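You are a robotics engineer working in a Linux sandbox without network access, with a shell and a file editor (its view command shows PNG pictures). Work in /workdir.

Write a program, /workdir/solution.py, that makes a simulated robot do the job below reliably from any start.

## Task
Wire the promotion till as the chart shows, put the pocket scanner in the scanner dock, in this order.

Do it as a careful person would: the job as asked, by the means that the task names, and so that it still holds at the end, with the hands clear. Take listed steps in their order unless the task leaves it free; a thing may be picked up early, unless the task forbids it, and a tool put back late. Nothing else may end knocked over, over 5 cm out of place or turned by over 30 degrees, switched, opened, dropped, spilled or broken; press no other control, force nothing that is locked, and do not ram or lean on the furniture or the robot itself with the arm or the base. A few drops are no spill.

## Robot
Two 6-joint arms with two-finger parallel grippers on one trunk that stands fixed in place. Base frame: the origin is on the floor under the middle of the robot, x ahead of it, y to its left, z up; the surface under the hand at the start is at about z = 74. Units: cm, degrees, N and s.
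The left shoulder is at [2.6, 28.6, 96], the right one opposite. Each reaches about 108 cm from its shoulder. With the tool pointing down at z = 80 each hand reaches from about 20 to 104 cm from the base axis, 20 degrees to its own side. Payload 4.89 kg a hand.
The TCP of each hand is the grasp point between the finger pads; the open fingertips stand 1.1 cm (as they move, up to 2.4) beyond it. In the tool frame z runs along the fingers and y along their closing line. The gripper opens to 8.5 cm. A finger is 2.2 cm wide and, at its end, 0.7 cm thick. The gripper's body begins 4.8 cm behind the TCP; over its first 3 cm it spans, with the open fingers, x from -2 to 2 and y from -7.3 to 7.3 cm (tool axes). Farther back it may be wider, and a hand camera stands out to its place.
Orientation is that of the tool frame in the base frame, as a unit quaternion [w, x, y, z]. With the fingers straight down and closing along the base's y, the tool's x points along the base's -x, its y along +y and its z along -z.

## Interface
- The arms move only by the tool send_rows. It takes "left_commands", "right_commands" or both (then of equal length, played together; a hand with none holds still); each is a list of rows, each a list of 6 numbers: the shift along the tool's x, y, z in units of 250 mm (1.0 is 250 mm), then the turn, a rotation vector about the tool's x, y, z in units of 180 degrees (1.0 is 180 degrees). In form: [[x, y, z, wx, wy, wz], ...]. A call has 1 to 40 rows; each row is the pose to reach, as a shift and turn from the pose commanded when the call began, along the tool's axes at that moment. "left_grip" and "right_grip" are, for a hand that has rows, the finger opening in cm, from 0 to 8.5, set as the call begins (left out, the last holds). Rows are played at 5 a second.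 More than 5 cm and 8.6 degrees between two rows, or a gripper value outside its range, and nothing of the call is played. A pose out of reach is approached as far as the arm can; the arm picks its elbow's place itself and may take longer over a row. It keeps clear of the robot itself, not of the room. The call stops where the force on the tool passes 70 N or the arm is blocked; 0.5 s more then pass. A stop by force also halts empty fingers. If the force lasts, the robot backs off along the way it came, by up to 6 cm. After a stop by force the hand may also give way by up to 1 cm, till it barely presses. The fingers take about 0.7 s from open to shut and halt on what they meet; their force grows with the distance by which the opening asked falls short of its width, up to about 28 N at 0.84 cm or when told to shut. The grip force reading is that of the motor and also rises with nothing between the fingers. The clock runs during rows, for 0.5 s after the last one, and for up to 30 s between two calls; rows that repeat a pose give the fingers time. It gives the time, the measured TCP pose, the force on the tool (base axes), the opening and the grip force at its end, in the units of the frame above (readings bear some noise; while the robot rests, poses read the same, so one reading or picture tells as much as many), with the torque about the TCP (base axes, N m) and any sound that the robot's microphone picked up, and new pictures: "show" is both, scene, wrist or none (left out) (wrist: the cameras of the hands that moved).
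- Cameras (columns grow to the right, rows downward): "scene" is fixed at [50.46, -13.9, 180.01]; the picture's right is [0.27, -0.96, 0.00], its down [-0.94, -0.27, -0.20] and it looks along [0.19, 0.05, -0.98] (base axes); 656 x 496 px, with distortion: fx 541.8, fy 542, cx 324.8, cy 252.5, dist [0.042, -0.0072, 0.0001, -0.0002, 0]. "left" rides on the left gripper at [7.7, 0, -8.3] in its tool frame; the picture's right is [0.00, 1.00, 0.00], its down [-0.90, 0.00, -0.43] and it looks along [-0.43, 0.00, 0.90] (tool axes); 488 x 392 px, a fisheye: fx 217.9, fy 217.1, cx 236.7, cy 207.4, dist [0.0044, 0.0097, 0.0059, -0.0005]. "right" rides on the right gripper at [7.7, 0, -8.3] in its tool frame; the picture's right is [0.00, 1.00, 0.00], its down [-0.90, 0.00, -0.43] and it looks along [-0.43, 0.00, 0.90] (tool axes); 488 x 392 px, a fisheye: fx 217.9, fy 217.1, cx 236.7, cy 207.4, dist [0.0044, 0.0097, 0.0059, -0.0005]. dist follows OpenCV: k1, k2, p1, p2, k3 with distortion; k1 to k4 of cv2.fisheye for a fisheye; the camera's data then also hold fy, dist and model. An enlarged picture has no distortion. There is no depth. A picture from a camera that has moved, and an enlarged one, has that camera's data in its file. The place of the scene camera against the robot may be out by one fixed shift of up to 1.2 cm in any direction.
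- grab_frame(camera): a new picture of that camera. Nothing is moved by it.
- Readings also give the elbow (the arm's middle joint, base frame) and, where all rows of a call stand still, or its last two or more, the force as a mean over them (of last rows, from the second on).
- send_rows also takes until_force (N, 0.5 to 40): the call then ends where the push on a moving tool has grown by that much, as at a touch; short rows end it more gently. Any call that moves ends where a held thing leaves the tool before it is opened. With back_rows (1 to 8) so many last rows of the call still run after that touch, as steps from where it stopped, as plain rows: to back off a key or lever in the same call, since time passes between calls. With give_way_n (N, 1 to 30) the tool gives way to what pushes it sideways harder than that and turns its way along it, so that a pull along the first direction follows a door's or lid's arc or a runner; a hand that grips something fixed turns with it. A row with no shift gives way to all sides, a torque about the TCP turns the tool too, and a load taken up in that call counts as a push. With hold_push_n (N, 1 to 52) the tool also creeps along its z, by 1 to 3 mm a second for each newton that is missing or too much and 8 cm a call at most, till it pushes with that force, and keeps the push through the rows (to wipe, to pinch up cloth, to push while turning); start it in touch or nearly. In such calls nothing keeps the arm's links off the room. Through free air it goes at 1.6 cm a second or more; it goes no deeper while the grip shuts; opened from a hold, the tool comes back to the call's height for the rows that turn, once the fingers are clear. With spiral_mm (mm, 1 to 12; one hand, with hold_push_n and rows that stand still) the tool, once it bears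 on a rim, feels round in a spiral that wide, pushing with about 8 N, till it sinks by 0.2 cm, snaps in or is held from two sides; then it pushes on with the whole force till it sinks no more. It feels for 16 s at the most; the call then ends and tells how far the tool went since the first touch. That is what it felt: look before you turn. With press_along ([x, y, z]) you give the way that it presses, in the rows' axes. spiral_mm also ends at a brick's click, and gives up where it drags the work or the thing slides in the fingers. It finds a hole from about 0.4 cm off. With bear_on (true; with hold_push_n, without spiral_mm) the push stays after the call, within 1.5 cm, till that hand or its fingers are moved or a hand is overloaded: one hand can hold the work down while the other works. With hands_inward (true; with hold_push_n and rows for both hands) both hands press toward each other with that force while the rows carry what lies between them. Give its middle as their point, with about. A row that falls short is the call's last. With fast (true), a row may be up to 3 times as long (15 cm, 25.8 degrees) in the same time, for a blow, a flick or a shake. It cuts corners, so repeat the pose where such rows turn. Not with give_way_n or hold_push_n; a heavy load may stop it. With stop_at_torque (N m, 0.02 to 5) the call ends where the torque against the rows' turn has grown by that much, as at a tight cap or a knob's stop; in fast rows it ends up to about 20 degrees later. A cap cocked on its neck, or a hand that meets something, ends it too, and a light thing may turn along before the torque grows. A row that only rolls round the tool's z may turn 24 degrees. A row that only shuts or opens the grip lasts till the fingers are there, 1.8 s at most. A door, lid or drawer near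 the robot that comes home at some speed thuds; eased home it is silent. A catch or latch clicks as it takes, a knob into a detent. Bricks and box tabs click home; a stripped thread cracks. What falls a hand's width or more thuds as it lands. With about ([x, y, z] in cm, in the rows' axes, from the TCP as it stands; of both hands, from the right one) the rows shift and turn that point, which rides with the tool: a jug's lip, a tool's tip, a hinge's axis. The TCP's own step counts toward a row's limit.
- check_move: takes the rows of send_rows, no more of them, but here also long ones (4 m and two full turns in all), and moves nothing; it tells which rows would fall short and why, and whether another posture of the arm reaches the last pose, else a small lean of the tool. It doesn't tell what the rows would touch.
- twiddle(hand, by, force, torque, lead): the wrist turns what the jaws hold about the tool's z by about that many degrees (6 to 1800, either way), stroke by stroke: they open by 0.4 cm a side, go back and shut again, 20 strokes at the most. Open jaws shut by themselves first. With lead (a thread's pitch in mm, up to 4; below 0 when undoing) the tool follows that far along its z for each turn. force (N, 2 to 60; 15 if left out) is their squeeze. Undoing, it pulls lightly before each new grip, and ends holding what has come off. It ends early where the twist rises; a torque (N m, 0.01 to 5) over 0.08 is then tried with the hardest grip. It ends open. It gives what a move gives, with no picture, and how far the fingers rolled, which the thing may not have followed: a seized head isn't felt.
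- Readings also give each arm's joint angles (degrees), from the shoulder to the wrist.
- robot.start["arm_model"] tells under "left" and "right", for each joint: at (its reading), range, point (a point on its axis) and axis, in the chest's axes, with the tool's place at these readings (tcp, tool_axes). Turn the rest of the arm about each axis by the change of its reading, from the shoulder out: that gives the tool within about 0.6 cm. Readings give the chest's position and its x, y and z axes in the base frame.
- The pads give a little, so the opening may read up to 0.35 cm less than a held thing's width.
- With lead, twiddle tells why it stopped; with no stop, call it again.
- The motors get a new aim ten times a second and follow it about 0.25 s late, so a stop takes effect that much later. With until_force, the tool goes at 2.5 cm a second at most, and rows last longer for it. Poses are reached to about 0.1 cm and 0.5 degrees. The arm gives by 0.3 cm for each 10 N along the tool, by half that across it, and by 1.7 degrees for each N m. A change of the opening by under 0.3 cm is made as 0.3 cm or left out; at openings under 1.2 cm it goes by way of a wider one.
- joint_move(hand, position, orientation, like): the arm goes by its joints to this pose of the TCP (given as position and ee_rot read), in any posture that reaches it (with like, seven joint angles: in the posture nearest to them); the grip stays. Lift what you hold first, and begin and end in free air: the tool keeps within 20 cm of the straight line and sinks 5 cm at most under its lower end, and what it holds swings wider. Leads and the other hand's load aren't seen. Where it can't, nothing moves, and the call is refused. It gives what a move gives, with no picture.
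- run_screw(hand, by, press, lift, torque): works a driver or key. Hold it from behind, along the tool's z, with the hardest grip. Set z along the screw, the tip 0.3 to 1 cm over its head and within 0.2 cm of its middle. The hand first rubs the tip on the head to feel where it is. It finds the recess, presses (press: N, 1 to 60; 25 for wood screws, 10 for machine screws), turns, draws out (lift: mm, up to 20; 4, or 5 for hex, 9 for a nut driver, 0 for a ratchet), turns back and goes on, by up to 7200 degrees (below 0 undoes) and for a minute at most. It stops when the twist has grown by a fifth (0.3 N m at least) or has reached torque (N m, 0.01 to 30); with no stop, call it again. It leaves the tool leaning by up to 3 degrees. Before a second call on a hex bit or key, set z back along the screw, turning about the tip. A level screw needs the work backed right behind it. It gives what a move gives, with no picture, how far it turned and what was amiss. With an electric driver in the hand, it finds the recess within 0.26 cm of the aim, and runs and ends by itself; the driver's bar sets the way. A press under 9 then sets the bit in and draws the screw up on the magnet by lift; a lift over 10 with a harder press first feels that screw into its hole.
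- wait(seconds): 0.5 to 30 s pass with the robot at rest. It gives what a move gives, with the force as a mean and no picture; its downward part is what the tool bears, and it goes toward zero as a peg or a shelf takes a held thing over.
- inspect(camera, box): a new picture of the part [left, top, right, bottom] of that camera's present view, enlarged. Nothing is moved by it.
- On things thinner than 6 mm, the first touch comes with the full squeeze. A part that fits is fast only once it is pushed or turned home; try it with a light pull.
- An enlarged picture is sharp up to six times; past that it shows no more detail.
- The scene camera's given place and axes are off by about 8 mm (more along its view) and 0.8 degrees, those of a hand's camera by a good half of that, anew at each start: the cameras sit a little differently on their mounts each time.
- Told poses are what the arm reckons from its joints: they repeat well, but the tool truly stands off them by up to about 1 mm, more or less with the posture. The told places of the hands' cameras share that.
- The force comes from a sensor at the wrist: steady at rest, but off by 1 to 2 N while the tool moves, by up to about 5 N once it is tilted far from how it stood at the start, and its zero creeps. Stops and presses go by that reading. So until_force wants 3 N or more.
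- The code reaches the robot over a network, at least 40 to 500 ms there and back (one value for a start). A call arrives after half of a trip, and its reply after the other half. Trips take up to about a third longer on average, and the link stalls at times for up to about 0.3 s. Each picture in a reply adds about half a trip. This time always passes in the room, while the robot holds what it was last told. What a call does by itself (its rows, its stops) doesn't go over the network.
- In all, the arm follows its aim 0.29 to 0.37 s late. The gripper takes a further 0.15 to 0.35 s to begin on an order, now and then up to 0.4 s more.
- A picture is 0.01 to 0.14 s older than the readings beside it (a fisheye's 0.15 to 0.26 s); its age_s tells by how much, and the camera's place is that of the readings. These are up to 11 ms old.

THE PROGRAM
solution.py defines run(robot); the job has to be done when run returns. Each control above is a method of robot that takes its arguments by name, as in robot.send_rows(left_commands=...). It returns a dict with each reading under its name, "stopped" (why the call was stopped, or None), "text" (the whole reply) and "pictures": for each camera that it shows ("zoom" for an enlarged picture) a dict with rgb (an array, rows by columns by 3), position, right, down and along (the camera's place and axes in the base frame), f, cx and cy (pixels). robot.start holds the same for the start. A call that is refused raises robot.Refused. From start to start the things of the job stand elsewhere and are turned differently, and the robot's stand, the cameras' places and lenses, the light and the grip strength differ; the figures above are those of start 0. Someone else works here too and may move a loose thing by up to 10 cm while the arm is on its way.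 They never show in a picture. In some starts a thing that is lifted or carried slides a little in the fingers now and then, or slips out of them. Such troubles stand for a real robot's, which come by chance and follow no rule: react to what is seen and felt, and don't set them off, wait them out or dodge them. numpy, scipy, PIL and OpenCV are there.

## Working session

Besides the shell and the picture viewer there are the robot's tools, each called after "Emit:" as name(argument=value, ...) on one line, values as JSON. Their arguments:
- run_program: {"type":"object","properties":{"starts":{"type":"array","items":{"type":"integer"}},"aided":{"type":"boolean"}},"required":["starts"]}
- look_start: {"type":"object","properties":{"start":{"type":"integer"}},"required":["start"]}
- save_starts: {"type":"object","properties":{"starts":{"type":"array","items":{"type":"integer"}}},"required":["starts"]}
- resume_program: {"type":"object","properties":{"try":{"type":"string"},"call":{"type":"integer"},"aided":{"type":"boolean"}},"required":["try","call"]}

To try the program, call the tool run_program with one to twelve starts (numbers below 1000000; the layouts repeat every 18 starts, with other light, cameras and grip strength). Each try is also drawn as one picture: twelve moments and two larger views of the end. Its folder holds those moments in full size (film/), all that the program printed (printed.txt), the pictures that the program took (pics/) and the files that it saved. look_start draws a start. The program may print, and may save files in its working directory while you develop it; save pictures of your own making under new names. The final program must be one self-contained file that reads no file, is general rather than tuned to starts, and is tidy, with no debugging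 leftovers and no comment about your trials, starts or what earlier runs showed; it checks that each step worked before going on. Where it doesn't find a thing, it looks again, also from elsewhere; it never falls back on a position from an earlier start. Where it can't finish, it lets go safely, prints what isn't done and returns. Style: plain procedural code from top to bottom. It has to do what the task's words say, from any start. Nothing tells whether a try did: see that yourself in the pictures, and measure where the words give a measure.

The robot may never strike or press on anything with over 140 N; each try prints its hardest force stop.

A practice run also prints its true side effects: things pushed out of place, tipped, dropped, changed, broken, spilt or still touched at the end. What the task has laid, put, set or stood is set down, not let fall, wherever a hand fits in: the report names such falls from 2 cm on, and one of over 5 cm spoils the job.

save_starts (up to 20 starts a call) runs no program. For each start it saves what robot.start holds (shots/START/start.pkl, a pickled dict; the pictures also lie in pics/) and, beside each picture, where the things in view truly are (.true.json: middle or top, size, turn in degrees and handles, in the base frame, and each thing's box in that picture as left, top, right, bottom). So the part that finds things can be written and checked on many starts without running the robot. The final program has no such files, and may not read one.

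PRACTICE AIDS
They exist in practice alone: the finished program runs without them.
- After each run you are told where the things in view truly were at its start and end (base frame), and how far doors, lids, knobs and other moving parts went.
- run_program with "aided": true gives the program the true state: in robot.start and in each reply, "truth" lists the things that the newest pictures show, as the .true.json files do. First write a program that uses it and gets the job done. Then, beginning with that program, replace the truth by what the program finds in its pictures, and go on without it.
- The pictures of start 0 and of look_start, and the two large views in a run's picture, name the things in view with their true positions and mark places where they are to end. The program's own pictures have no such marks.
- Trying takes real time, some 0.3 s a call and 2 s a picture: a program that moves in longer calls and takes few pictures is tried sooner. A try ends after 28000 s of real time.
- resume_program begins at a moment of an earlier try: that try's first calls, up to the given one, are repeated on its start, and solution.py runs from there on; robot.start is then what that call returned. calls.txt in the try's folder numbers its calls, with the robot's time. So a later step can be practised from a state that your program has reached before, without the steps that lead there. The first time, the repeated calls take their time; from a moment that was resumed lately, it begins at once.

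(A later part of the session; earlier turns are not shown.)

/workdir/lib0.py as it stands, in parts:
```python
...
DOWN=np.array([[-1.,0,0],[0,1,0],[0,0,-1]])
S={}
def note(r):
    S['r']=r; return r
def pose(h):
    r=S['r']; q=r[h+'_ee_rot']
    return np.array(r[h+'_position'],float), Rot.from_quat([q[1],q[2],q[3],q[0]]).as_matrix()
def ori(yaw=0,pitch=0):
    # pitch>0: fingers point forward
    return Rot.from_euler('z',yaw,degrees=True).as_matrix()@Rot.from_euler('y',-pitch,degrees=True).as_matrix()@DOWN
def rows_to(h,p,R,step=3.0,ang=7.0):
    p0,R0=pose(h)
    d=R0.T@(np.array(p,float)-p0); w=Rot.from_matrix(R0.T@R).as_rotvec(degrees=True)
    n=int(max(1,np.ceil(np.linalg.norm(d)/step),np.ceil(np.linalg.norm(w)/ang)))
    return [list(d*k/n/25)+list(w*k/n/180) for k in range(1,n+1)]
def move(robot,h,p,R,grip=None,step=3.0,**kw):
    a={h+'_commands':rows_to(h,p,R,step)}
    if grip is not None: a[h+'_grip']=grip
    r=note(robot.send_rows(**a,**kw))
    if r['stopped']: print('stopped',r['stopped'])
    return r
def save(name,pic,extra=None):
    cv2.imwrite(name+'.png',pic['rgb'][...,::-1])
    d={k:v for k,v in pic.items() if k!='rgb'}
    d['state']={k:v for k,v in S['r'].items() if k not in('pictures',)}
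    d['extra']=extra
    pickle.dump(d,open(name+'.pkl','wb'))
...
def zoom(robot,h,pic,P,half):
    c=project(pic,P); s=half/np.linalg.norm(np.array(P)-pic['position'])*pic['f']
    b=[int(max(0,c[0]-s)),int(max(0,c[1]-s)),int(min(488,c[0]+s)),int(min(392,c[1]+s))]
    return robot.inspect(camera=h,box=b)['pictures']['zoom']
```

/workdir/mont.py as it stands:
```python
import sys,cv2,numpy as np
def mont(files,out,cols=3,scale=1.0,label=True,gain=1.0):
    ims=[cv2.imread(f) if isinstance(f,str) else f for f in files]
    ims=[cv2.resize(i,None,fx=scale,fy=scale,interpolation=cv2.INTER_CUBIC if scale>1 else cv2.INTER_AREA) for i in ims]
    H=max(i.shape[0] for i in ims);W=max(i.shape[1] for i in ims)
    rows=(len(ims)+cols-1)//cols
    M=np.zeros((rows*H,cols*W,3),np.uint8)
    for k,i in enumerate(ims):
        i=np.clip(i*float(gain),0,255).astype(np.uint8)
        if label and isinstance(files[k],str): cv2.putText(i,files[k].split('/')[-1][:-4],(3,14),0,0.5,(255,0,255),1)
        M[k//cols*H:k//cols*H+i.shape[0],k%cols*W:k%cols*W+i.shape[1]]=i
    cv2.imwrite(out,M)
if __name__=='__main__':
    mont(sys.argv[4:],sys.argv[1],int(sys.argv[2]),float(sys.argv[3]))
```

View /workdir/v/a.png

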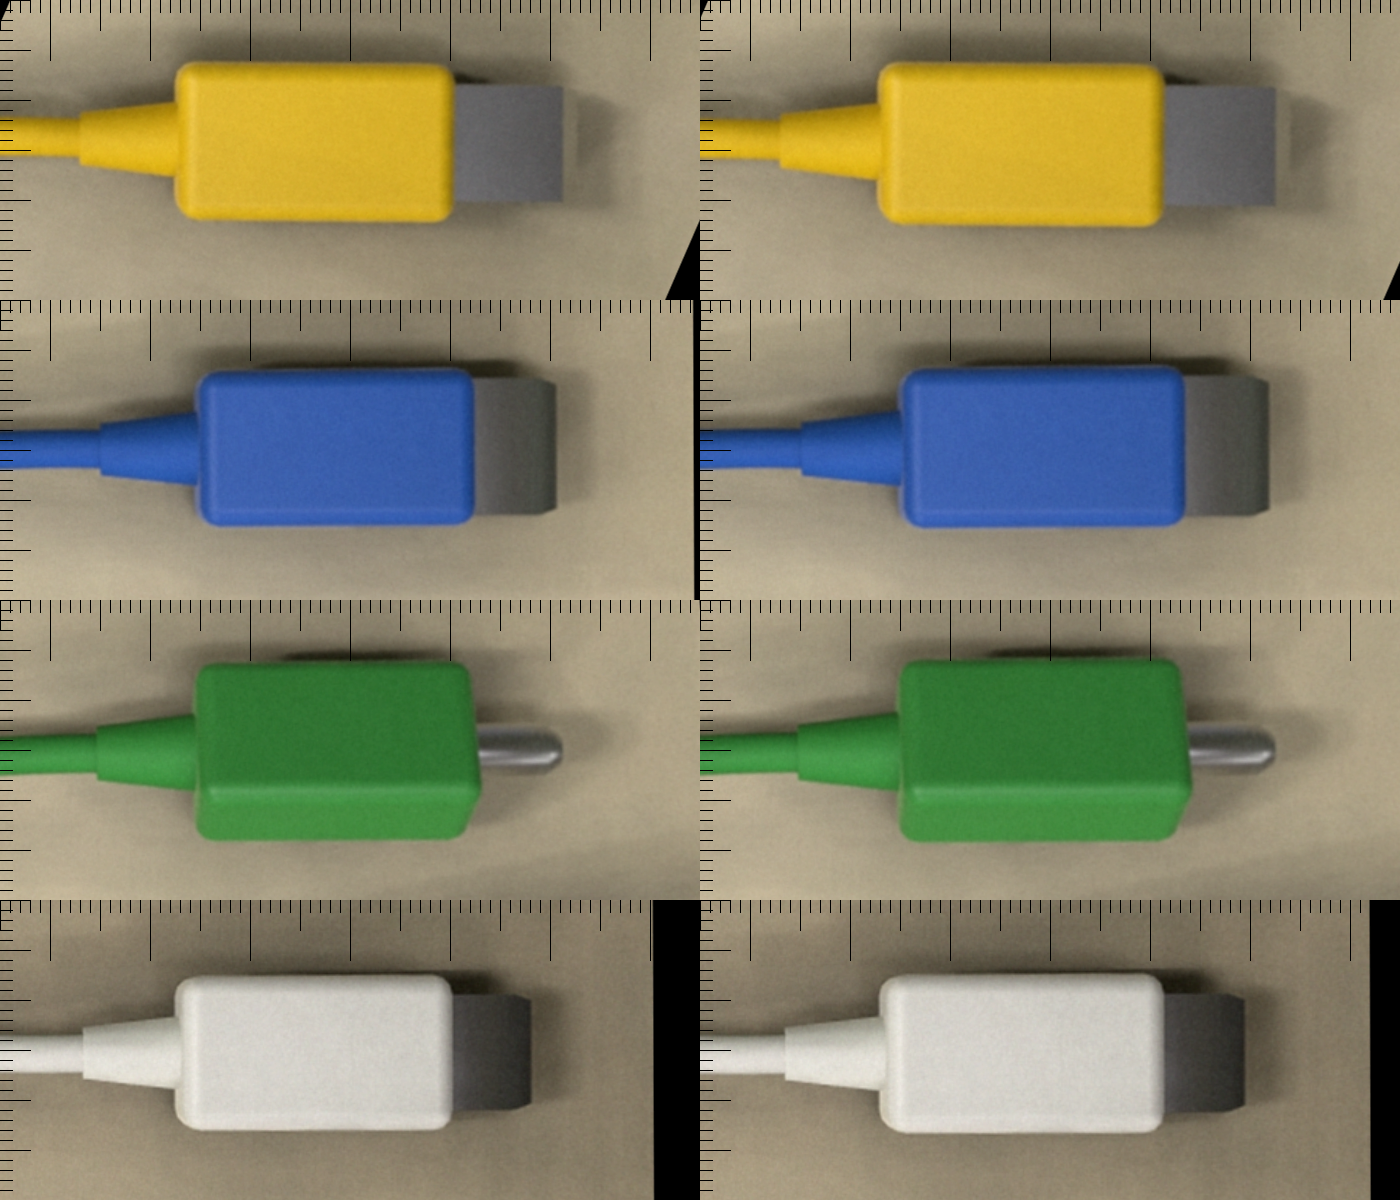

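```bash
cd /workdir; python3 - <<'EOF'
s=open('lib0.py').read()
s=s.replace("a={h+'_commands':rows_to(h,p,R,step)}","rows=rows_to(h,p,R,step); a={h+'_commands':rows+[rows[-1]]*settle}").replace("grip=None,step=3.0,**kw","grip=None,step=3.0,settle=3,**kw")
s+='''
def st(h,tag=''):
    r=S['r']; p,R=pose(h)
    extra=[l for l in r['text'].split('\\n') if not l.startswith(('clock','left_','right_','chest','left j','right j'))]
    print(tag,r['clock'],p,np.round(Rot.from_matrix(R@DOWN.T).as_euler('xyz',degrees=True),1),'F',r[h+'_ft_force'],'M',r[h+'_moment'],'gap',r[h+'_finger_gap'],r[h+'_finger_force'],extra,[k for k in r if not k.startswith(('clock','left','right','chest','text','pictures','stopped','truth'))])
def grip(robot,h,g,**kw):
    return note(robot.send_rows(**{h+'_commands':[[0]*6]*3,h+'_grip':g},**kw))
'''
open('lib0.py','w').write(s)
EOF
cat lib0.py > solution.py; cat >> solution.py <<'EOF'
TIP=dict(yellow=1.3,blue=.9,green=1.0,white=.9,red=.9)
def run(robot):
    note(robot.start)
    move(robot,'right',[60,-45,105],ori())
    h='left'; PI=15
    for col,y0,sock,err in [('yellow',13.5,[81,11.39,76.65],[0,0,0]),('yellow',23.5,[81,22.46,76.65],[0,0.15,0]),('blue',8.9,[81,7.18,76.65],[0,0,0.15])]:
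        r=move(robot,h,[68,y0,92],ori(0,PI),grip=3.2,show='wrist')
        t=min([t for t in r['truth'] if t['name']==col+' plug'],key=lambda t:abs(t['centre'][1]-y0)); print(t)
        yaw=t['yaw']+90; a=np.array([np.cos(np.radians(yaw)),np.sin(np.radians(yaw)),0])
        body=np.array(t['centre'])-a*(TIP[col]-1)/2
        R=ori(yaw,PI)
        tip=body-a*0.3; tip[2]=74.12+1.1*np.sin(np.radians(PI))
        p=tip-R[:,2]*2.4
        move(robot,h,p+[0,0,3],R); st(h,'above')
        move(robot,h,p,R,step=.5,until_force=5); st(h,'down')
        grip(robot,h,0); st(h,'shut')
        p,R=pose(h); loc=R.T@(body-p); print('loc',loc)
        R2=ori(0,PI)
        move(robot,h,p+[0,0,2.2],R,step=1)
        goal=np.array(sock)+err-[1.4,0,0]
        r=move(robot,h,goal-R2@loc-[TIP[col]+1,0,0],R2,step=1.5,show='wrist'); st(h,'pre')
        print([t for t in r['truth'] if t['name']==col+' plug'])
        n=f'{col}{int(y0)}'
        save(n,r['pictures'][h]); save(n+'z',zoom(robot,h,r['pictures'][h],pose(h)[0]+R2@loc,2.2))
        move(robot,h,goal-R2@loc-[TIP[col]+.2,0,0],R2); st(h,'near')
        for k in range(14):
            r=note(robot.send_rows(**{h+'_commands':[list(R2.T@[.15,0,0]/25)+[0,0,0]]*4})); st(h,f'push{k}')
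            if abs(r[h+'_ft_force'][0])>30: break
        r=note(robot.send_rows(**{h+'_commands':[list(R2.T@[-.3,0,0]/25)+[0,0,0]]*4})); st(h,'relax')
        grip(robot,h,2.6); st(h,'open')
        r=move(robot,h,pose(h)[0]+[-1,0,5],R2,show='wrist')
        print([t for t in r['truth'] if t['name']==col+' plug'])
        save(n+'e',r['pictures'][h]); save(n+'ez',zoom(robot,h,r['pictures'][h],goal,3))
EOF
```

```text
(no output)
```

Emit:
run_program(starts=[0], aided=true)

```text
start 0: the program ran to its end; ended at 136 s after 79 calls; force stops 0; side effects: none; picture: runs/005_start0/film.png
truly, at the start (base frame, cm): yellow lead middle [64.3, 16.2, 74.5]; yellow plug middle [72.2, 13.5, 74.6], turned -67.0 degrees; yellow plug middle [68.0, 23.5, 74.6], turned -70.0 degrees; blue lead middle [64.2, 22.3, 74.3]; blue plug middle [71.8, 8.9, 74.6], turned -91.0 degrees; blue plug middle [74.5, 34.9, 74.6], turned -93.0 degrees; green lead middle [56.8, 22.0, 70.5]; green plug middle [67.7, 2.3, 74.9], turned -95.0 degrees; green plug middle [66.5, 42.5, 74.9], turned -81.0 degrees; white lead middle [64.8, -16.7, 74.2]; white plug middle [74.7, 0.0, 74.6], turned -90.0 degrees; white plug middle [74.4, -33.3, 74.6], turned -91.0 degrees; red lead middle [66.4, -24.6, 74.4]; red plug middle [67.8, -14.9, 74.6], turned -55.0 degrees; red plug middle [75.9, -28.0, 74.6], turned -66.0 degrees; pocket scanner middle [75.3, -44.3, 79.0], turned 90.0 degrees
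truly, at the end (base frame, cm): yellow lead middle [72.6, 16.5, 75.2]; yellow plug middle [79.2, 11.4, 76.9], turned -90.0 degrees; yellow plug middle [78.4, 22.3, 74.6], turned -88.0 degrees; blue lead middle [68.4, 20.4, 74.8]; blue plug middle [79.6, 7.1, 77.0], turned -90.0 degrees; blue plug middle [74.5, 34.8, 74.6], turned -84.0 degrees; green lead middle [56.8, 22.0, 70.5]; green plug middle [67.7, 2.3, 74.9], turned -95.0 degrees; green plug middle [66.5, 42.5, 74.9], turned -81.0 degrees; white lead middle [64.8, -16.7, 74.2]; white plug middle [74.7, 0.0, 74.6], turned -90.0 degrees; white plug middle [74.4, -33.3, 74.6], turned -91.0 degrees; red lead middle [66.4, -24.6, 74.4]; red plug middle [67.8, -14.9, 74.6], turned -55.0 degrees; red plug middle [75.9, -28.0, 74.6], turned -66.0 degrees; pocket scanner middle [75.3, -44.3, 79.0], turned 90.0 degrees
 0.03, 0.02] gap 1.59 27.5 [] []
[{'name': 'blue plug', 'centre': [77.6, 7.2, 76.8], 'size': [1.6, 1.2, 4.7], 'yaw': -90.0, 'tilt': 90, 'foot_top_z': [76.2, 77.4]}, {'name': 'blue plug', 'centre': [74.5, 34.8, 74.6], 'size': [1.6, 1.2, 4.7], 'yaw': -87.0, 'tilt': 90, 'foot_top_z': [74.0, 75.2]}]
near 108.2 [77.65  7.17 78.96] [  0.  -15.1   0. ] F [-0.5, -0.5, 0.1] M [0.03, -0.06, 0.01] gap 1.59 28.0 [] []
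push0 109.8 [77.77  7.2  78.96] [  0.  -15.1   0. ] F [-0.5, -0.3, 0.0] M [0.01, -0.07, 0.01] gap 1.59 28.0 [] []
push1 111.4 [77.92  7.13 79.05] [  0.  -15.1   0. ] F [-3.4, 0.0, 1.8] M [-0.03, -0.01, 0.01] gap 1.59 27.6 [] []
push2 113.0 [78.01  7.14 79.06] [  0.  -14.9   0. ] F [-5.1, -0.2, 2.3] M [-0.04, 0.01, 0.0] gap 1.59 28.1 [] []
push3 114.6 [78.04  7.14 79.07] [  0.  -14.8   0. ] F [-7.1, -0.2, 2.6] M [-0.01, 0.04, 0.01] gap 1.59 27.8 [] []
push4 116.2 [78.17  7.11 79.05] [  0.  -14.8  -0.1] F [-9.2, -0.6, 3.2] M [0.0, 0.02, 0.02] gap 1.59 27.4 [] []
push5 117.8 [78.25  7.11 79.08] [  0.1 -14.7  -0. ] F [-11.3, 0.6, 4.1] M [0.05, 0.11, 0.07] gap 1.59 28.1 [] []
push6 119.4 [78.29  7.13 79.07] [  0.1 -14.6  -0. ] F [-14.2, 0.6, 4.2] M [0.05, 0.15, 0.06] gap 1.59 28.4 [] []
push7 121.0 [78.33  7.13 79.07] [  0.1 -14.5  -0. ] F [-15.3, 1.1, 4.5] M [0.03, 0.21, 0.06] gap 1.59 28.0 [] []
push8 122.6 [78.71  7.12 79.08] [  0.  -14.8   0. ] F [-9.2, 0.0, 3.2] M [-0.04, 0.07, 0.0] gap 1.59 27.9 ['heard: snap'] ['heard']
push9 124.2 [78.72  7.11 79.08] [  0.1 -14.6  -0. ] F [-13.8, 1.7, 4.3] M [0.01, 0.13, 0.03] gap 1.59 27.9 [] []
push10 125.8 [78.73  7.11 79.09] [  0.1 -14.4  -0.1] F [-16.8, 1.6, 4.8] M [0.02, 0.17, 0.02] gap 1.59 27.7 [] []
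push11 127.3 [78.75  7.12 79.1 ] [  0.1 -14.1  -0.2] F [-22.1, 1.3, 5.9] M [0.01, 0.2, 0.0] gap 1.59 28.0 [] []
push12 128.9 [78.76  7.11 79.1 ] [  0.2 -14.   -0. ] F [-25.4, 3.0, 6.7] M [0.05, 0.3, 0.04] gap 1.59 28.1 [] []
push13 130.5 [78.85  7.13 79.03] [  0.2 -13.7  -0.1] F [-27.9, 3.1, 6.6] M [0.03, 0.38, 0.02] gap 1.59 27.8 [] []
relax 132.1 [78.84  7.14 79.01] [  0.1 -14.2  -0.1] F [-19.2, 1.5, 5.2] M [0.0, 0.27, 0.0] gap 1.59 28.4 [] []
open 134.3 [78.92  7.17 78.95] [  0.1 -14.1  -0.2] F [0.0, -0.3, 0.5] M [-0.01, 0.01, 0.04] gap 2.61 0.1 [] []
[{'name': 'blue plug', 'centre': [79.6, 7.1, 77.0], 'size': [1.6, 1.2, 4.7], 'yaw': -90.0, 'tilt': 91, 'foot_top_z': [76.3, 77.6]}, {'name': 'blue plug', 'centre': [74.5, 34.8, 74.6], 'size': [1.6, 1.2, 4.7], 'yaw': -84.0, 'tilt': 90, 'foot_top_z': [74.0, 75.2]}]
```

```bash
cd /workdir; R=$(ls -d runs/*|tail -1); cat $R/printed.txt | cut -c1-330; python3 -c "
from mont import *
R='$R/'
mont([R+n+s+'.png' for n in 'yellow13 yellow23 blue8'.split() for s in ['','z','ez']],'v/a.png',3,1,gain=1.4)
"
```

```text
{'name': 'yellow plug', 'centre': [72.2, 13.5, 74.6], 'size': [1.6, 1.2, 5.1], 'yaw': -67.0, 'tilt': 90, 'foot_top_z': [74.0, 75.2]}
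above 7.8 [71.21 13.13 79.7 ] [ -0.  -15.1  22.9] F [-0.2, 0.3, 0.1] M [-0.06, -0.03, 0.02] gap 3.19 0.1 [] []
down 10.4 [71.22 13.12 76.78] [ -0.  -14.6  22.9] F [-0.1, 0.0, 0.8] M [-0.04, 0.01, 0.03] gap 3.19 0.1 [] []
shut 12.2 [71.22 13.12 76.79] [ -0.  -14.6  22.9] F [0.1, -0.2, 1.0] M [0.0, 0.02, 0.04] gap 1.59 27.4 [] []
loc [-0.31751535 -0.03028088  2.34659227]
pre 16.3 [76.38 11.46 78.87] [  0.1 -15.3   0.2] F [-0.3, 0.2, 0.0] M [-0.06, -0.03, 0.0] gap 1.59 27.8 [] []
[{'name': 'yellow plug', 'centre': [77.5, 11.5, 76.7], 'size': [1.6, 1.2, 5.1], 'yaw': -89.0, 'tilt': 91, 'foot_top_z': [76.0, 77.3]}, {'name': 'yellow plug', 'centre': [68.3, 23.5, 74.6], 'size': [1.6, 1.2, 5.1], 'yaw': -51.0, 'tilt': 90, 'foot_top_z': [74.0, 75.2]}]
near 18.2 [77.2  11.4  78.82] [ -0.1 -14.8  -0.2] F [-0.6, 0.2, -0.2] M [-0.04, -0.08, 0.0] gap 1.59 27.9 [] []
push0 19.7 [77.35 11.47 78.83] [ -0.1 -14.8  -0.2] F [-0.1, 0.3, -0.1] M [-0.08, -0.02, -0.01] gap 1.59 27.6 [] []
push1 21.3 [77.4  11.4  78.88] [  0.  -14.8  -0.2] F [-2.8, 0.7, 1.1] M [-0.01, -0.02, 0.05] gap 1.59 27.7 [] []
push2 22.9 [77.43 11.4  78.92] [ -0.1 -14.7  -0.2] F [-6.8, 0.0, 3.2] M [-0.04, 0.01, 0.02] gap 1.59 28.0 [] []
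push3 24.7 [77.47 11.37 78.94] [  0.1 -14.5  -0.1] F [-10.4, 1.7, 3.7] M [-0.02, 0.08, 0.1] gap 1.59 27.6 [] []
push4 26.3 [77.52 11.35 78.99] [  0.2 -14.5  -0.1] F [-14.0, 2.0, 6.0] M [-0.04, 0.13, -0.02] gap 1.59 27.7 [] []
push5 27.9 [77.56 11.34 79.02] [  0.1 -14.1  -0.2] F [-18.9, 1.1, 6.4] M [-0.04, 0.21, 0.01] gap 1.59 27.8 [] []
push6 29.5 [78.03 11.36 79.01] [  0.3 -14.7  -0.1] F [-8.7, 0.0, 4.1] M [-0.04, 0.04, 0.0] gap 1.59 27.9 [] []
push7 31.1 [78.04 11.36 79.02] [  0.2 -14.6  -0.1] F [-11.7, -0.4, 4.6] M [-0.01, 0.03, 0.01] gap 1.59 27.8 [] []
push8 32.7 [78.05 11.35 79.03] [  0.2 -14.5  -0.1] F [-15.0, 1.6, 5.5] M [-0.02, 0.1, 0.08] gap 1.59 27.2 [] []
push9 34.3 [78.1  11.34 79.05] [  0.3 -14.2  -0.3] F [-19.6, 1.1, 6.8] M [-0.03, 0.22, 0.05] gap 1.59 28.0 [] []
push10 35.9 [78.15 11.34 79.06] [  0.3 -14.   -0.3] F [-21.9, 0.5, 6.9] M [0.0, 0.24, 0.05] gap 1.59 27.3 [] []
push11 37.5 [78.3  11.36 78.92] [  0.3 -14.   -0.3] F [-21.7, 1.0, 6.1] M [-0.06, 0.26, 0.05] gap 1.59 28.2 [] []
push12 39.0 [78.43 11.34 78.88] [  0.2 -13.8  -0.1] F [-22.5, 0.5, 5.0] M [-0.06, 0.37, 0.05] gap 1.59 27.3 [] []
push13 40.7 [78.56 11.34 78.85] [  0.4 -13.7  -0. ] F [-23.1, 1.3, 4.9] M [0.1, 0.42, 0.06] gap 1.59 27.8 [] []
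relax 42.2 [78.57 11.35 78.84] [  0.1 -14.1  -0.2] F [-11.6, -2.0, 1.5] M [0.11, 0.34, 0.0] gap 1.59 27.4 [] []
open 44.9 [78.57 11.35 78.86] [  0.1 -13.8  -0.2] F [-0.1, -0.1, 0.6] M [-0.03, 0.01, 0.01] gap 2.61 0.2 [] []
[{'name': 'yellow plug', 'centre': [79.2, 11.4, 76.9], 'size': [1.6, 1.2, 5.1], 'yaw': -90.0, 'tilt': 92, 'foot_top_z': [76.2, 77.6]}, {'name': 'yellow plug', 'centre': [68.5, 23.6, 74.6], 'size': [1.6, 1.2, 5.1], 'yaw': -41.0, 'tilt': 90, 'foot_top_z': [74.0, 75.2]}]
{'name': 'yellow plug', 'centre': [68.5, 23.6, 74.6], 'size': [1.6, 1.2, 5.1], 'yaw': -41.0, 'tilt': 90, 'foot_top_z': [74.0, 75.2]}
above 52.4 [67.81 22.83 79.7 ] [ -0.2 -14.9  48.8] F [0.0, -0.1, 0.2] M [-0.02, 0.0, 0.02] gap 3.19 0.1 [] []
down 55.0 [67.87 22.74 76.72] [  0.2 -15.1  49. ] F [0.3, 0.1, 0.4] M [-0.05, 0.05, 0.04] gap 3.19 0.1 [] []
shut 57.0 [67.87 22.75 76.72] [  0.2 -15.1  49. ] F [0.2, 0.2, 0.4] M [-0.06, 0.03, 0.03] gap 1.59 27.4 [] []
loc [-0.32067428  0.07510797  2.28284487]
pre 61.9 [76.34 22.62 78.78] [ -0.1 -14.9   0.3] F [-0.3, 0.0, 0.1] M [-0.04, -0.05, 0.01] gap 1.59 27.7 [] []
[{'name': 'yellow plug', 'centre': [79.2, 11.4, 76.9], 'size': [1.6, 1.2, 5.1], 'yaw': -90.0, 'tilt': 92, 'foot_top_z': [76.2, 77.6]}, {'name': 'yellow plug', 'centre': [77.4, 22.6, 76.7], 'size': [1.6, 1.2, 5.1], 'yaw': -89.0, 'tilt': 90, 'foot_top_z': [76.1, 77.3]}]
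near 63.8 [77.22 22.57 78.77] [ -0.1 -15.1  -0.2] F [-0.2, -0.3, 0.2] M [0.0, -0.01, 0.02] gap 1.59 28.1 [] []
push0 65.3 [77.39 22.53 78.77] [ -0.1 -15.1  -0.2] F [-0.1, 0.0, 0.1] M [-0.04, 0.0, 0.01] gap 1.59 27.7 [] []
push1 66.9 [77.42 22.5  78.77] [ -0.1 -14.8  -0.3] F [-3.8, -0.1, 0.5] M [-0.05, -0.02, -0.02] gap 1.59 28.2 [] []
push2 68.5 [77.43 22.49 78.78] [  0.  -14.6  -0.2] F [-7.9, 2.0, 1.2] M [-0.05, 0.09, 0.02] gap 1.59 27.9 [] []
push3 70.1 [77.45 22.51 78.79] [  0.  -14.2  -0.4] F [-13.7, 1.1, 2.3] M [-0.01, 0.21, 0.0] gap 1.59 28.1 [] []
push4 71.7 [77.45 22.51 78.79] [ -0.1 -14.3  -0.3] F [-16.9, 0.5, 2.8] M [-0.02, 0.22, -0.01] gap 1.59 28.1 [] []
push5 73.3 [77.46 22.5  78.8 ] [  0.  -14.   -0.2] F [-20.8, 2.8, 3.7] M [-0.03, 0.3, 0.02] gap 1.59 27.7 [] []
push6 74.9 [77.49 22.5  78.77] [  0.  -13.8  -0.2] F [-26.4, 2.0, 5.3] M [0.01, 0.37, 0.05] gap 1.59 27.9 [] []
push7 76.5 [77.54 22.49 78.73] [  0.  -13.6  -0.2] F [-28.4, 1.1, 4.3] M [0.01, 0.41, 0.05] gap 1.59 27.8 [] []
push8 78.0 [77.67 22.52 78.66] [  0.1 -13.6  -0.1] F [-28.8, 1.1, 2.9] M [0.02, 0.44, 0.07] gap 1.59 28.1 [] []
push9 79.6 [77.81 22.48 78.65] [  0.1 -13.4  -0.1] F [-28.6, 2.9, 2.9] M [0.04, 0.55, 0.09] gap 1.59 27.9 [] []
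push10 81.2 [77.9  22.48 78.61] [  0.1 -13.4  -0.1] F [-28.9, 2.9, 2.9] M [0.05, 0.54, 0.09] gap 1.59 27.6 [] []
push11 82.8 [78.14 22.49 78.59] [  0.1 -13.4  -0.1] F [-28.9, 2.2, 1.9] M [0.03, 0.53, 0.08] gap 1.59 27.7 [] []
push12 84.4 [78.25 22.48 78.57] [  0.1 -13.4  -0.1] F [-29.2, 2.9, 2.5] M [0.02, 0.48, 0.08] gap 1.59 28.1 [] []
push13 86.0 [78.31 22.48 78.59] [  0.  -13.3  -0.2] F [-29.3, 0.6, 1.5] M [-0.03, 0.55, 0.05] gap 1.59 27.8 [] []
relax 87.6 [78.3  22.48 78.57] [  0.1 -13.7  -0.1] F [-22.7, 1.8, -0.5] M [0.01, 0.44, 0.05] gap 1.59 28.0 [] []
open 90.2 [78.3  22.47 78.6 ] [  0.1 -13.7  -0.1] F [-0.4, 0.1, 0.4] M [-0.05, -0.04, 0.01] gap 2.61 0.0 [] []
[{'name': 'yellow plug', 'centre': [79.2, 11.4, 76.9], 'size': [1.6, 1.2, 5.1], 'yaw': -90.0, 'tilt': 92, 'foot_top_z': [76.2, 77.6]}, {'name': 'yellow plug', 'centre': [78.4, 22.3, 74.6], 'size': [1.6, 1.2, 5.1], 'yaw': -88.0, 'tilt': 90, 'foot_top_z': [74.0, 75.2]}]
{'name': 'blue plug', 'centre': [71.8, 8.9, 74.6], 'size': [1.6, 1.2, 4.7], 'yaw': -91.0, 'tilt': 90, 'foot_top_z': [74.0, 75.2]}
above 97.4 [70.88  8.91 79.72] [  0.2 -14.8  -0.6] F [-0.2, -0.1, 0.8] M [-0.02, 0.0, 0.02] gap 3.19 0.0 [] []
down 100.0 [70.99  8.93 76.74] [ -0.3 -14.9  -0.9] F [0.1, 0.1, 0.6] M [-0.04, 0.02, 0.02] gap 3.19 0.0 [] []
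shut 102.0 [70.99  8.93 76.74] [ -0.3 -14.9  -0.9] F [0.2, 0.1, 0.4] M [-0.04, 0.03, 0.03] gap 1.59 28.1 [] []
loc [-0.27979243 -0.00381989  2.28950685]
pre 106.4 [76.74  7.12 78.95] [  0.  -15.1   0. ] F [0.1, -0.1, 0.5] M [-0.01, 0.03, 0.02] gap 1.59 27.5 [] []
[{'name': 'blue plug', 'centre': [77.6, 7.2, 76.8], 'size': [1.6, 1.2, 4.7], 'yaw': -90.0, 'tilt': 90, 'foot_top_z': [76.2, 77.4]}, {'name': 'blue plug', 'centre': [74.5, 34.8, 74.6], 'size': [1.6, 1.2, 4.7], 'yaw': -87.0, 'tilt': 90, 'foot_top_z': [74.0, 75.2]}]
near 108.2 [77.65  7.17 78.96] [  0.  -15.1   0. ] F [-0.5, -0.5, 0.1] M [0.03, -0.06, 0.01] gap 1.59 28.0 [] []
push0 109.8 [77.77  7.2  78.96] [  0.  -15.1   0. ] F [-0.5, -0.3, 0.0] M [0.01, -0.07, 0.01] gap 1.59 28.0 [] []
push1 111.4 [77.92  7.13 79.05] [  0.  -15.1   0. ] F [-3.4, 0.0, 1.8] M [-0.03, -0.01, 0.01] gap 1.59 27.6 [] []
push2 113.0 [78.01  7.14 79.06] [  0.  -14.9   0. ] F [-5.1, -0.2, 2.3] M [-0.04, 0.01, 0.0] gap 1.59 28.1 [] []
push3 114.6 [78.04  7.14 79.07] [  0.  -14.8   0. ] F [-7.1, -0.2, 2.6] M [-0.01, 0.04, 0.01] gap 1.59 27.8 [] []
push4 116.2 [78.17  7.11 79.05] [  0.  -14.8  -0.1] F [-9.2, -0.6, 3.2] M [0.0, 0.02, 0.02] gap 1.59 27.4 [] []
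push5 117.8 [78.25  7.11 79.08] [  0.1 -14.7  -0. ] F [-11.3, 0.6, 4.1] M [0.05, 0.11, 0.07] gap 1.59 28.1 [] []
push6 119.4 [78.29  7.13 79.07] [  0.1 -14.6  -0. ] F [-14.2, 0.6, 4.2] M [0.05, 0.15, 0.06] gap 1.59 28.4 [] []
push7 121.0 [78.33  7.13 79.07] [  0.1 -14.5  -0. ] F [-15.3, 1.1, 4.5] M [0.03, 0.21, 0.06] gap 1.59 28.0 [] []
push8 122.6 [78.71  7.12 79.08] [  0.  -14.8   0. ] F [-9.2, 0.0, 3.2] M [-0.04, 0.07, 0.0] gap 1.59 27.9 ['heard: snap'] ['heard']
push9 124.2 [78.72  7.11 79.08] [  0.1 -14.6  -0. ] F [-13.8, 1.7, 4.3] M [0.01, 0.13, 0.03] gap 1.59 27.9 [] []
push10 125.8 [78.73  7.11 79.09] [  0.1 -14.4  -0.1] F [-16.8, 1.6, 4.8] M [0.02, 0.17, 0.02] gap 1.59 27.7 [] []
push11 127.3 [78.75  7.12 79.1 ] [  0.1 -14.1  -0.2] F [-22.1, 1.3, 5.9] M [0.01, 0.2, 0.0] gap 1.59 28.0 [] []
push12 128.9 [78.76  7.11 79.1 ] [  0.2 -14.   -0. ] F [-25.4, 3.0, 6.7] M [0.05, 0.3, 0.04] gap 1.59 28.1 [] []
push13 130.5 [78.85  7.13 79.03] [  0.2 -13.7  -0.1] F [-27.9, 3.1, 6.6] M [0.03, 0.38, 0.02] gap 1.59 27.8 [] []
relax 132.1 [78.84  7.14 79.01] [  0.1 -14.2  -0.1] F [-19.2, 1.5, 5.2] M [0.0, 0.27, 0.0] gap 1.59 28.4 [] []
open 134.3 [78.92  7.17 78.95] [  0.1 -14.1  -0.2] F [0.0, -0.3, 0.5] M [-0.01, 0.01, 0.04] gap 2.61 0.1 [] []
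[{'name': 'blue plug', 'centre': [79.6, 7.1, 77.0], 'size': [1.6, 1.2, 4.7], 'yaw': -90.0, 'tilt': 91, 'foot_top_z': [76.3, 77.6]}, {'name': 'blue plug', 'centre': [74.5, 34.8, 74.6], 'size': [1.6, 1.2, 4.7], 'yaw': -84.0, 'tilt': 90, 'foot_top_z': [74.0, 75.2]}]
```

View /workdir/v/a.png

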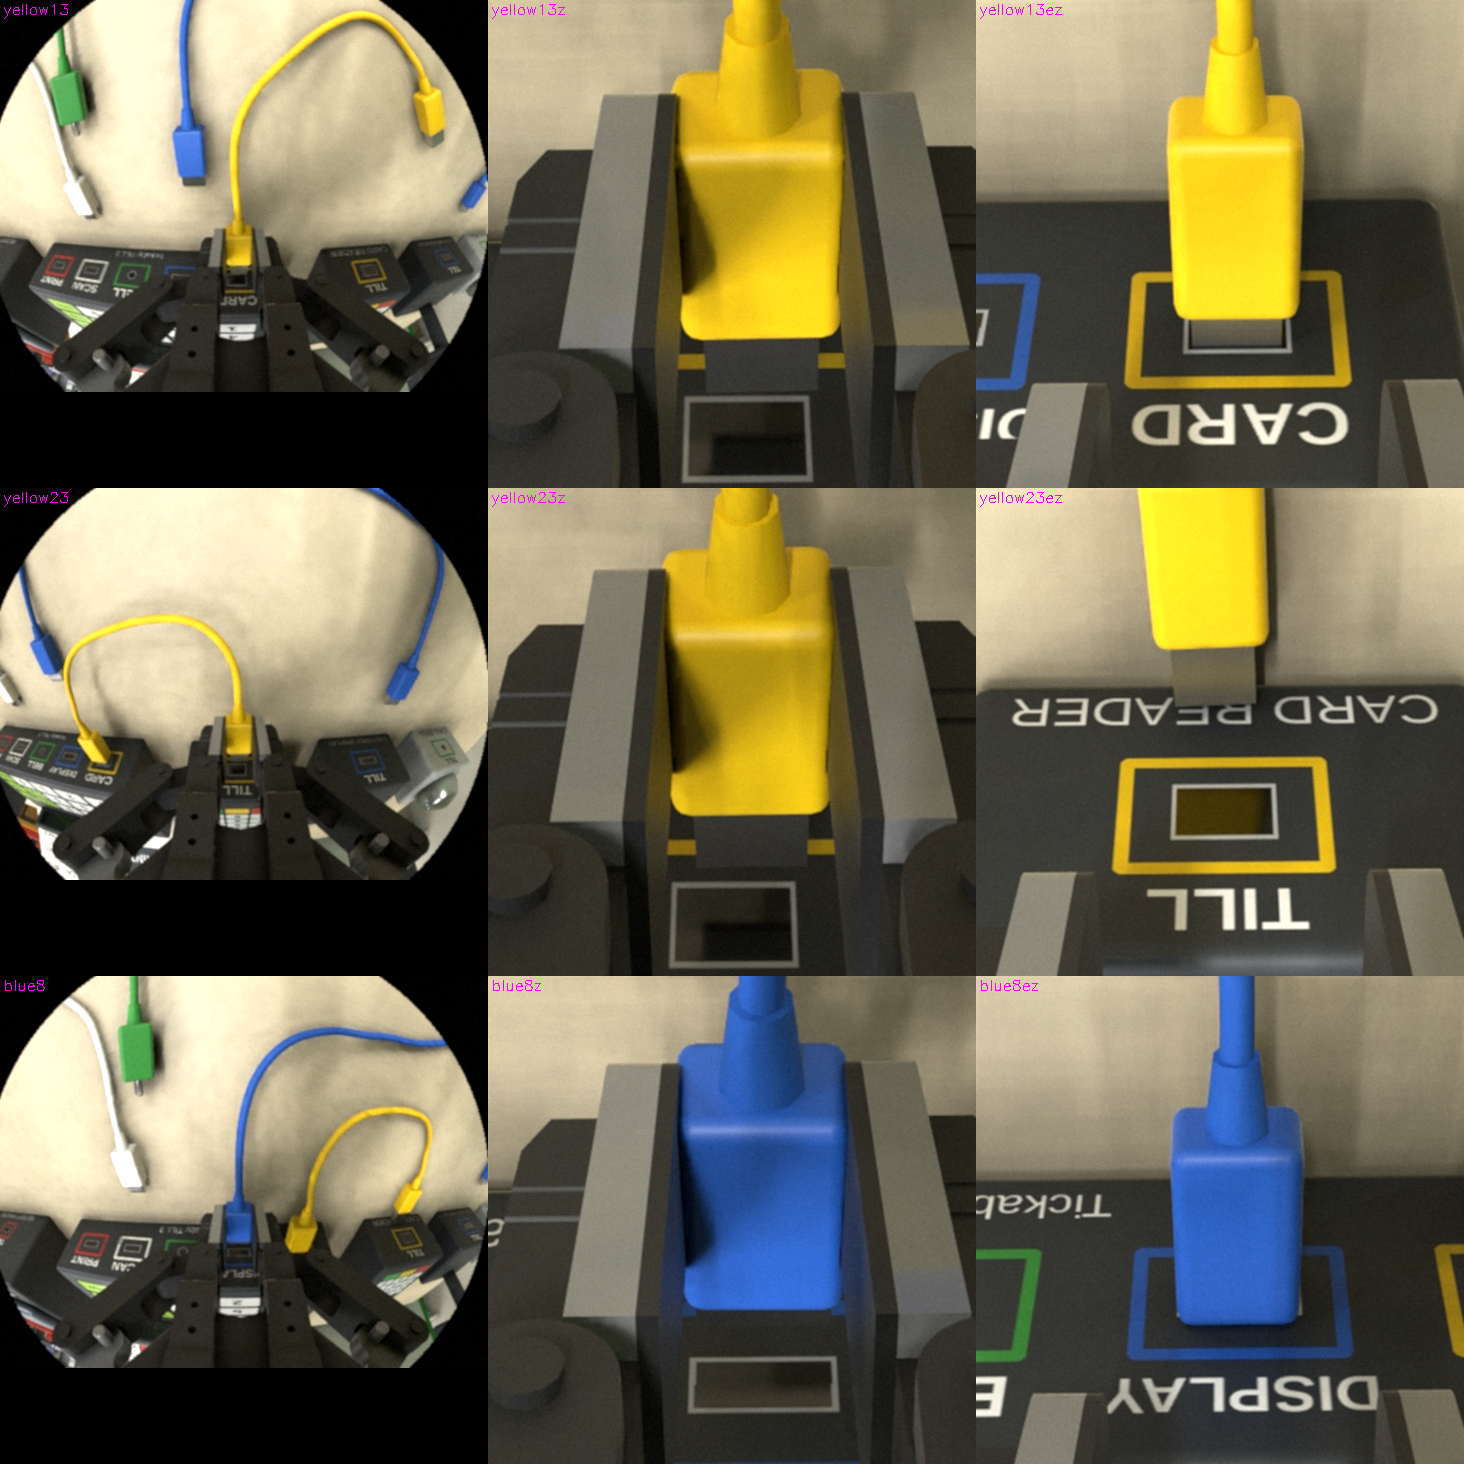

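```bash
cd /workdir; cat lib0.py > solution.py; cat >> solution.py <<'EOF'
TIP=dict(yellow=1.3,blue=.9,green=1.0,white=.9,red=.9)
def run(robot):
    note(robot.start)
    move(robot,'right',[60,-45,105],ori())
    h='left'; PI=15
    for col,y0,sock,err in [('yellow',13.5,[81,11.36,76.97],[0,0,0]),('yellow',23.5,[81,22.42,76.97],[0,0,0]),('green',2.3,[81,2.93,76.97],[0,0,0]),('white',0,[81,-1.27,76.97],[0,0,0]),('red',-14.9,[81,-5.47,76.97],[0,0,0])]:
        if col=='white':
            move(robot,'left',[60,35,105],ori()); h='right'
        r=move(robot,h,[68,y0,92],ori(0,PI),grip=3.2,show='wrist')
        t=min([t for t in r['truth'] if t['name']==col+' plug'],key=lambda t:abs(t['centre'][1]-y0)); print(t)
        yaw=t['yaw']+90; a=np.array([np.cos(np.radians(yaw)),np.sin(np.radians(yaw)),0])
        body=np.array(t['centre'])-a*(TIP[col]-1)/2
        R=ori(yaw,PI)
        tip=body-a*0.3; tip[2]=74.12+1.1*np.sin(np.radians(PI))
        p=tip-R[:,2]*2.4
        move(robot,h,p+[0,0,3],R)
        move(robot,h,p,R,step=.5,until_force=5); st(h,'down')
        grip(robot,h,0); st(h,'shut')
        R2=ori(0,PI)
        r=move(robot,h,p+[0,0,2.2],R,step=1,show='wrist')
        p,R=pose(h)
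        t=min([t for t in r['truth'] if t['name']==col+' plug'],key=lambda t:np.linalg.norm(t['centre']-p)); print(t)
        body=np.array(t['centre'])-a*(TIP[col]-1)/2
        loc=R.T@(body-p); loc[1]=0;print('loc',loc)
        goal=np.array(sock)+err-[1.4,0,0]
        r=move(robot,h,goal-R2@loc-[TIP[col]+1,0,0],R2,step=1.5,show='wrist'); st(h,'pre')
        print([t for t in r['truth'] if t['name']==col+' plug'])
        n=f'{col}{int(y0)}'
        save(n,r['pictures'][h]); save(n+'z',zoom(robot,h,r['pictures'][h],pose(h)[0]+R2@loc,2.2))
        move(robot,h,goal-R2@loc-[TIP[col]+.2,0,0],R2); st(h,'near')
        for k in range(16):
            r=note(robot.send_rows(**{h+'_commands':[list(R2.T@[.15,0,0]/25)+[0,0,0]]*2})); st(h,f'push{k}')
            if abs(r[h+'_ft_force'][0])>30 or r.get('heard'): break
        grip(robot,h,2.6); st(h,'open')
        r=move(robot,h,pose(h)[0]+[-1,0,5],R2,show='wrist')
        print([t for t in r['truth'] if t['name']==col+' plug'])
        save(n+'e',r['pictures'][h]); save(n+'ez',zoom(robot,h,r['pictures'][h],goal,3))
EOF
```

```text
(no output)
```

Emit:
run_program(starts=[0], aided=true)

```text
start 0: the program ran to its end; ended at 175 s after 110 calls; force stops 0; side effects: none; picture: runs/006_start0/film.png
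truly, at the start (base frame, cm): yellow lead middle [64.3, 16.2, 74.5]; yellow plug middle [72.2, 13.5, 74.6], turned -67.0 degrees; yellow plug middle [68.0, 23.5, 74.6], turned -70.0 degrees; blue lead middle [64.2, 22.3, 74.3]; blue plug middle [71.8, 8.9, 74.6], turned -91.0 degrees; blue plug middle [74.5, 34.9, 74.6], turned -93.0 degrees; green lead middle [56.8, 22.0, 70.5]; green plug middle [67.7, 2.3, 74.9], turned -95.0 degrees; green plug middle [66.5, 42.5, 74.9], turned -81.0 degrees; white lead middle [64.8, -16.7, 74.2]; white plug middle [74.7, 0.0, 74.6], turned -90.0 degrees; white plug middle [74.4, -33.3, 74.6], turned -91.0 degrees; red lead middle [66.4, -24.6, 74.4]; red plug middle [67.8, -14.9, 74.6], turned -55.0 degrees; red plug middle [75.9, -28.0, 74.6], turned -66.0 degrees; pocket scanner middle [75.3, -44.3, 79.0], turned 90.0 degrees
truly, at the end (base frame, cm): yellow lead middle [73.5, 16.9, 76.6]; yellow plug middle [79.8, 11.4, 77.0], turned -90.0 degrees; yellow plug middle [79.8, 22.5, 77.0], turned -90.0 degrees; blue lead middle [64.2, 22.3, 74.3]; blue plug middle [71.8, 8.9, 74.6], turned -91.0 degrees; blue plug middle [74.5, 34.9, 74.6], turned -93.0 degrees; green lead middle [60.8, 21.0, 74.5]; green plug middle [79.6, 3.0, 77.0], turned -90.0 degrees; green plug middle [66.5, 42.8, 74.6], turned -80.0 degrees; white lead middle [66.8, -17.0, 74.7]; white plug middle [79.5, -1.2, 77.0], turned -90.0 degrees; white plug middle [74.4, -33.3, 74.6], turned -91.0 degrees; red lead middle [71.7, -12.6, 75.3]; red plug middle [79.5, -5.4, 77.0], turned -90.0 degrees; red plug middle [74.5, -23.1, 74.6], turned -126.0 degrees; pocket scanner middle [75.3, -44.3, 79.0], turned 90.0 degrees
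-91.0, 'tilt': 90, 'foot_top_z': [74.0, 75.2]}]
{'name': 'red plug', 'centre': [67.8, -14.9, 74.6], 'size': [1.6, 1.2, 4.7], 'yaw': -55.0, 'tilt': 89, 'foot_top_z': [74.0, 75.3]}
down 151.2 [ 67.09 -15.4   76.72] [  0.1 -15.1  34.8] F [0.4, 0.6, -0.1] M [-0.06, 0.04, 0.0] gap 3.19 0.1 [] []
shut 153.0 [ 67.1  -15.39  76.72] [  0.2 -14.6  34.9] F [0.4, 0.6, -0.1] M [-0.07, 0.04, -0.01] gap 1.59 28.2 [] []
{'name': 'red plug', 'centre': [67.8, -14.9, 76.8], 'size': [1.6, 1.2, 4.7], 'yaw': -55.0, 'tilt': 90, 'foot_top_z': [76.2, 77.4]}
loc [-0.33947511  0.          2.29686254]
pre 158.5 [76.72 -5.43 79.13] [ -0.  -15.5   0.1] F [0.0, 0.6, -0.5] M [-0.07, -0.05, -0.04] gap 1.59 27.2 [] []
[{'name': 'red plug', 'centre': [77.6, -5.4, 77.1], 'size': [1.6, 1.2, 4.7], 'yaw': -90.0, 'tilt': 90, 'foot_top_z': [76.5, 77.7]}, {'name': 'red plug', 'centre': [74.4, -23.2, 74.6], 'size': [1.6, 1.2, 4.7], 'yaw': -122.0, 'tilt': 90, 'foot_top_z': [74.0, 75.2]}]
near 160.3 [77.59 -5.5  79.08] [ -0.3 -14.9   0.1] F [0.2, 0.7, -0.1] M [-0.05, -0.02, -0.02] gap 1.59 27.5 [] []
push0 161.5 [77.75 -5.46 79.07] [ -0.3 -14.9   0.1] F [-0.3, 0.8, -0.2] M [-0.09, -0.08, -0.04] gap 1.59 27.4 [] []
push1 162.7 [77.83 -5.49 79.08] [ -0.1 -14.9   0.3] F [-1.8, 1.6, 0.3] M [-0.08, -0.07, -0.02] gap 1.59 27.7 [] []
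push2 163.8 [77.94 -5.45 79.09] [ -0.3 -14.8   0.1] F [-4.1, 0.3, 0.6] M [-0.1, 0.0, -0.05] gap 1.59 28.0 [] []
push3 165.0 [78.   -5.46 79.12] [ -0.1 -14.6   0.2] F [-7.2, 1.4, 1.1] M [-0.09, 0.02, -0.02] gap 1.59 27.8 [] []
push4 166.2 [78.04 -5.44 79.13] [ -0.1 -14.4   0.1] F [-9.1, 0.6, 1.7] M [-0.08, 0.06, -0.03] gap 1.59 27.5 [] []
push5 167.4 [78.18 -5.43 79.12] [ -0.2 -14.4   0.1] F [-9.4, -0.2, 1.9] M [-0.07, 0.14, -0.06] gap 1.59 27.4 [] []
push6 168.6 [78.24 -5.43 79.1 ] [ -0.1 -14.2   0.2] F [-11.9, 1.3, 1.9] M [-0.07, 0.15, -0.04] gap 1.59 28.0 [] []
push7 169.8 [78.29 -5.42 79.14] [ -0.2 -14.1   0.1] F [-14.8, 0.4, 2.0] M [-0.07, 0.18, -0.06] gap 1.59 27.9 [] []
push8 171.0 [78.7  -5.41 79.12] [ -0.2 -14.5   0.1] F [-8.5, 0.2, 1.7] M [-0.06, 0.05, -0.05] gap 1.59 28.0 ['heard: snap'] ['heard']
open 173.2 [78.7  -5.41 79.13] [ -0.2 -14.5   0.1] F [0.1, 0.4, 0.0] M [-0.03, -0.04, -0.04] gap 2.61 0.1 [] []
[{'name': 'red plug', 'centre': [79.5, -5.4, 77.0], 'size': [1.6, 1.2, 4.7], 'yaw': -90.0, 'tilt': 89, 'foot_top_z': [76.4, 77.6]}, {'name': 'red plug', 'centre': [74.5, -23.1, 74.6], 'size': [1.6, 1.2, 4.7], 'yaw': -126.0, 'tilt': 90, 'foot_top_z': [74.0, 75.2]}]
```

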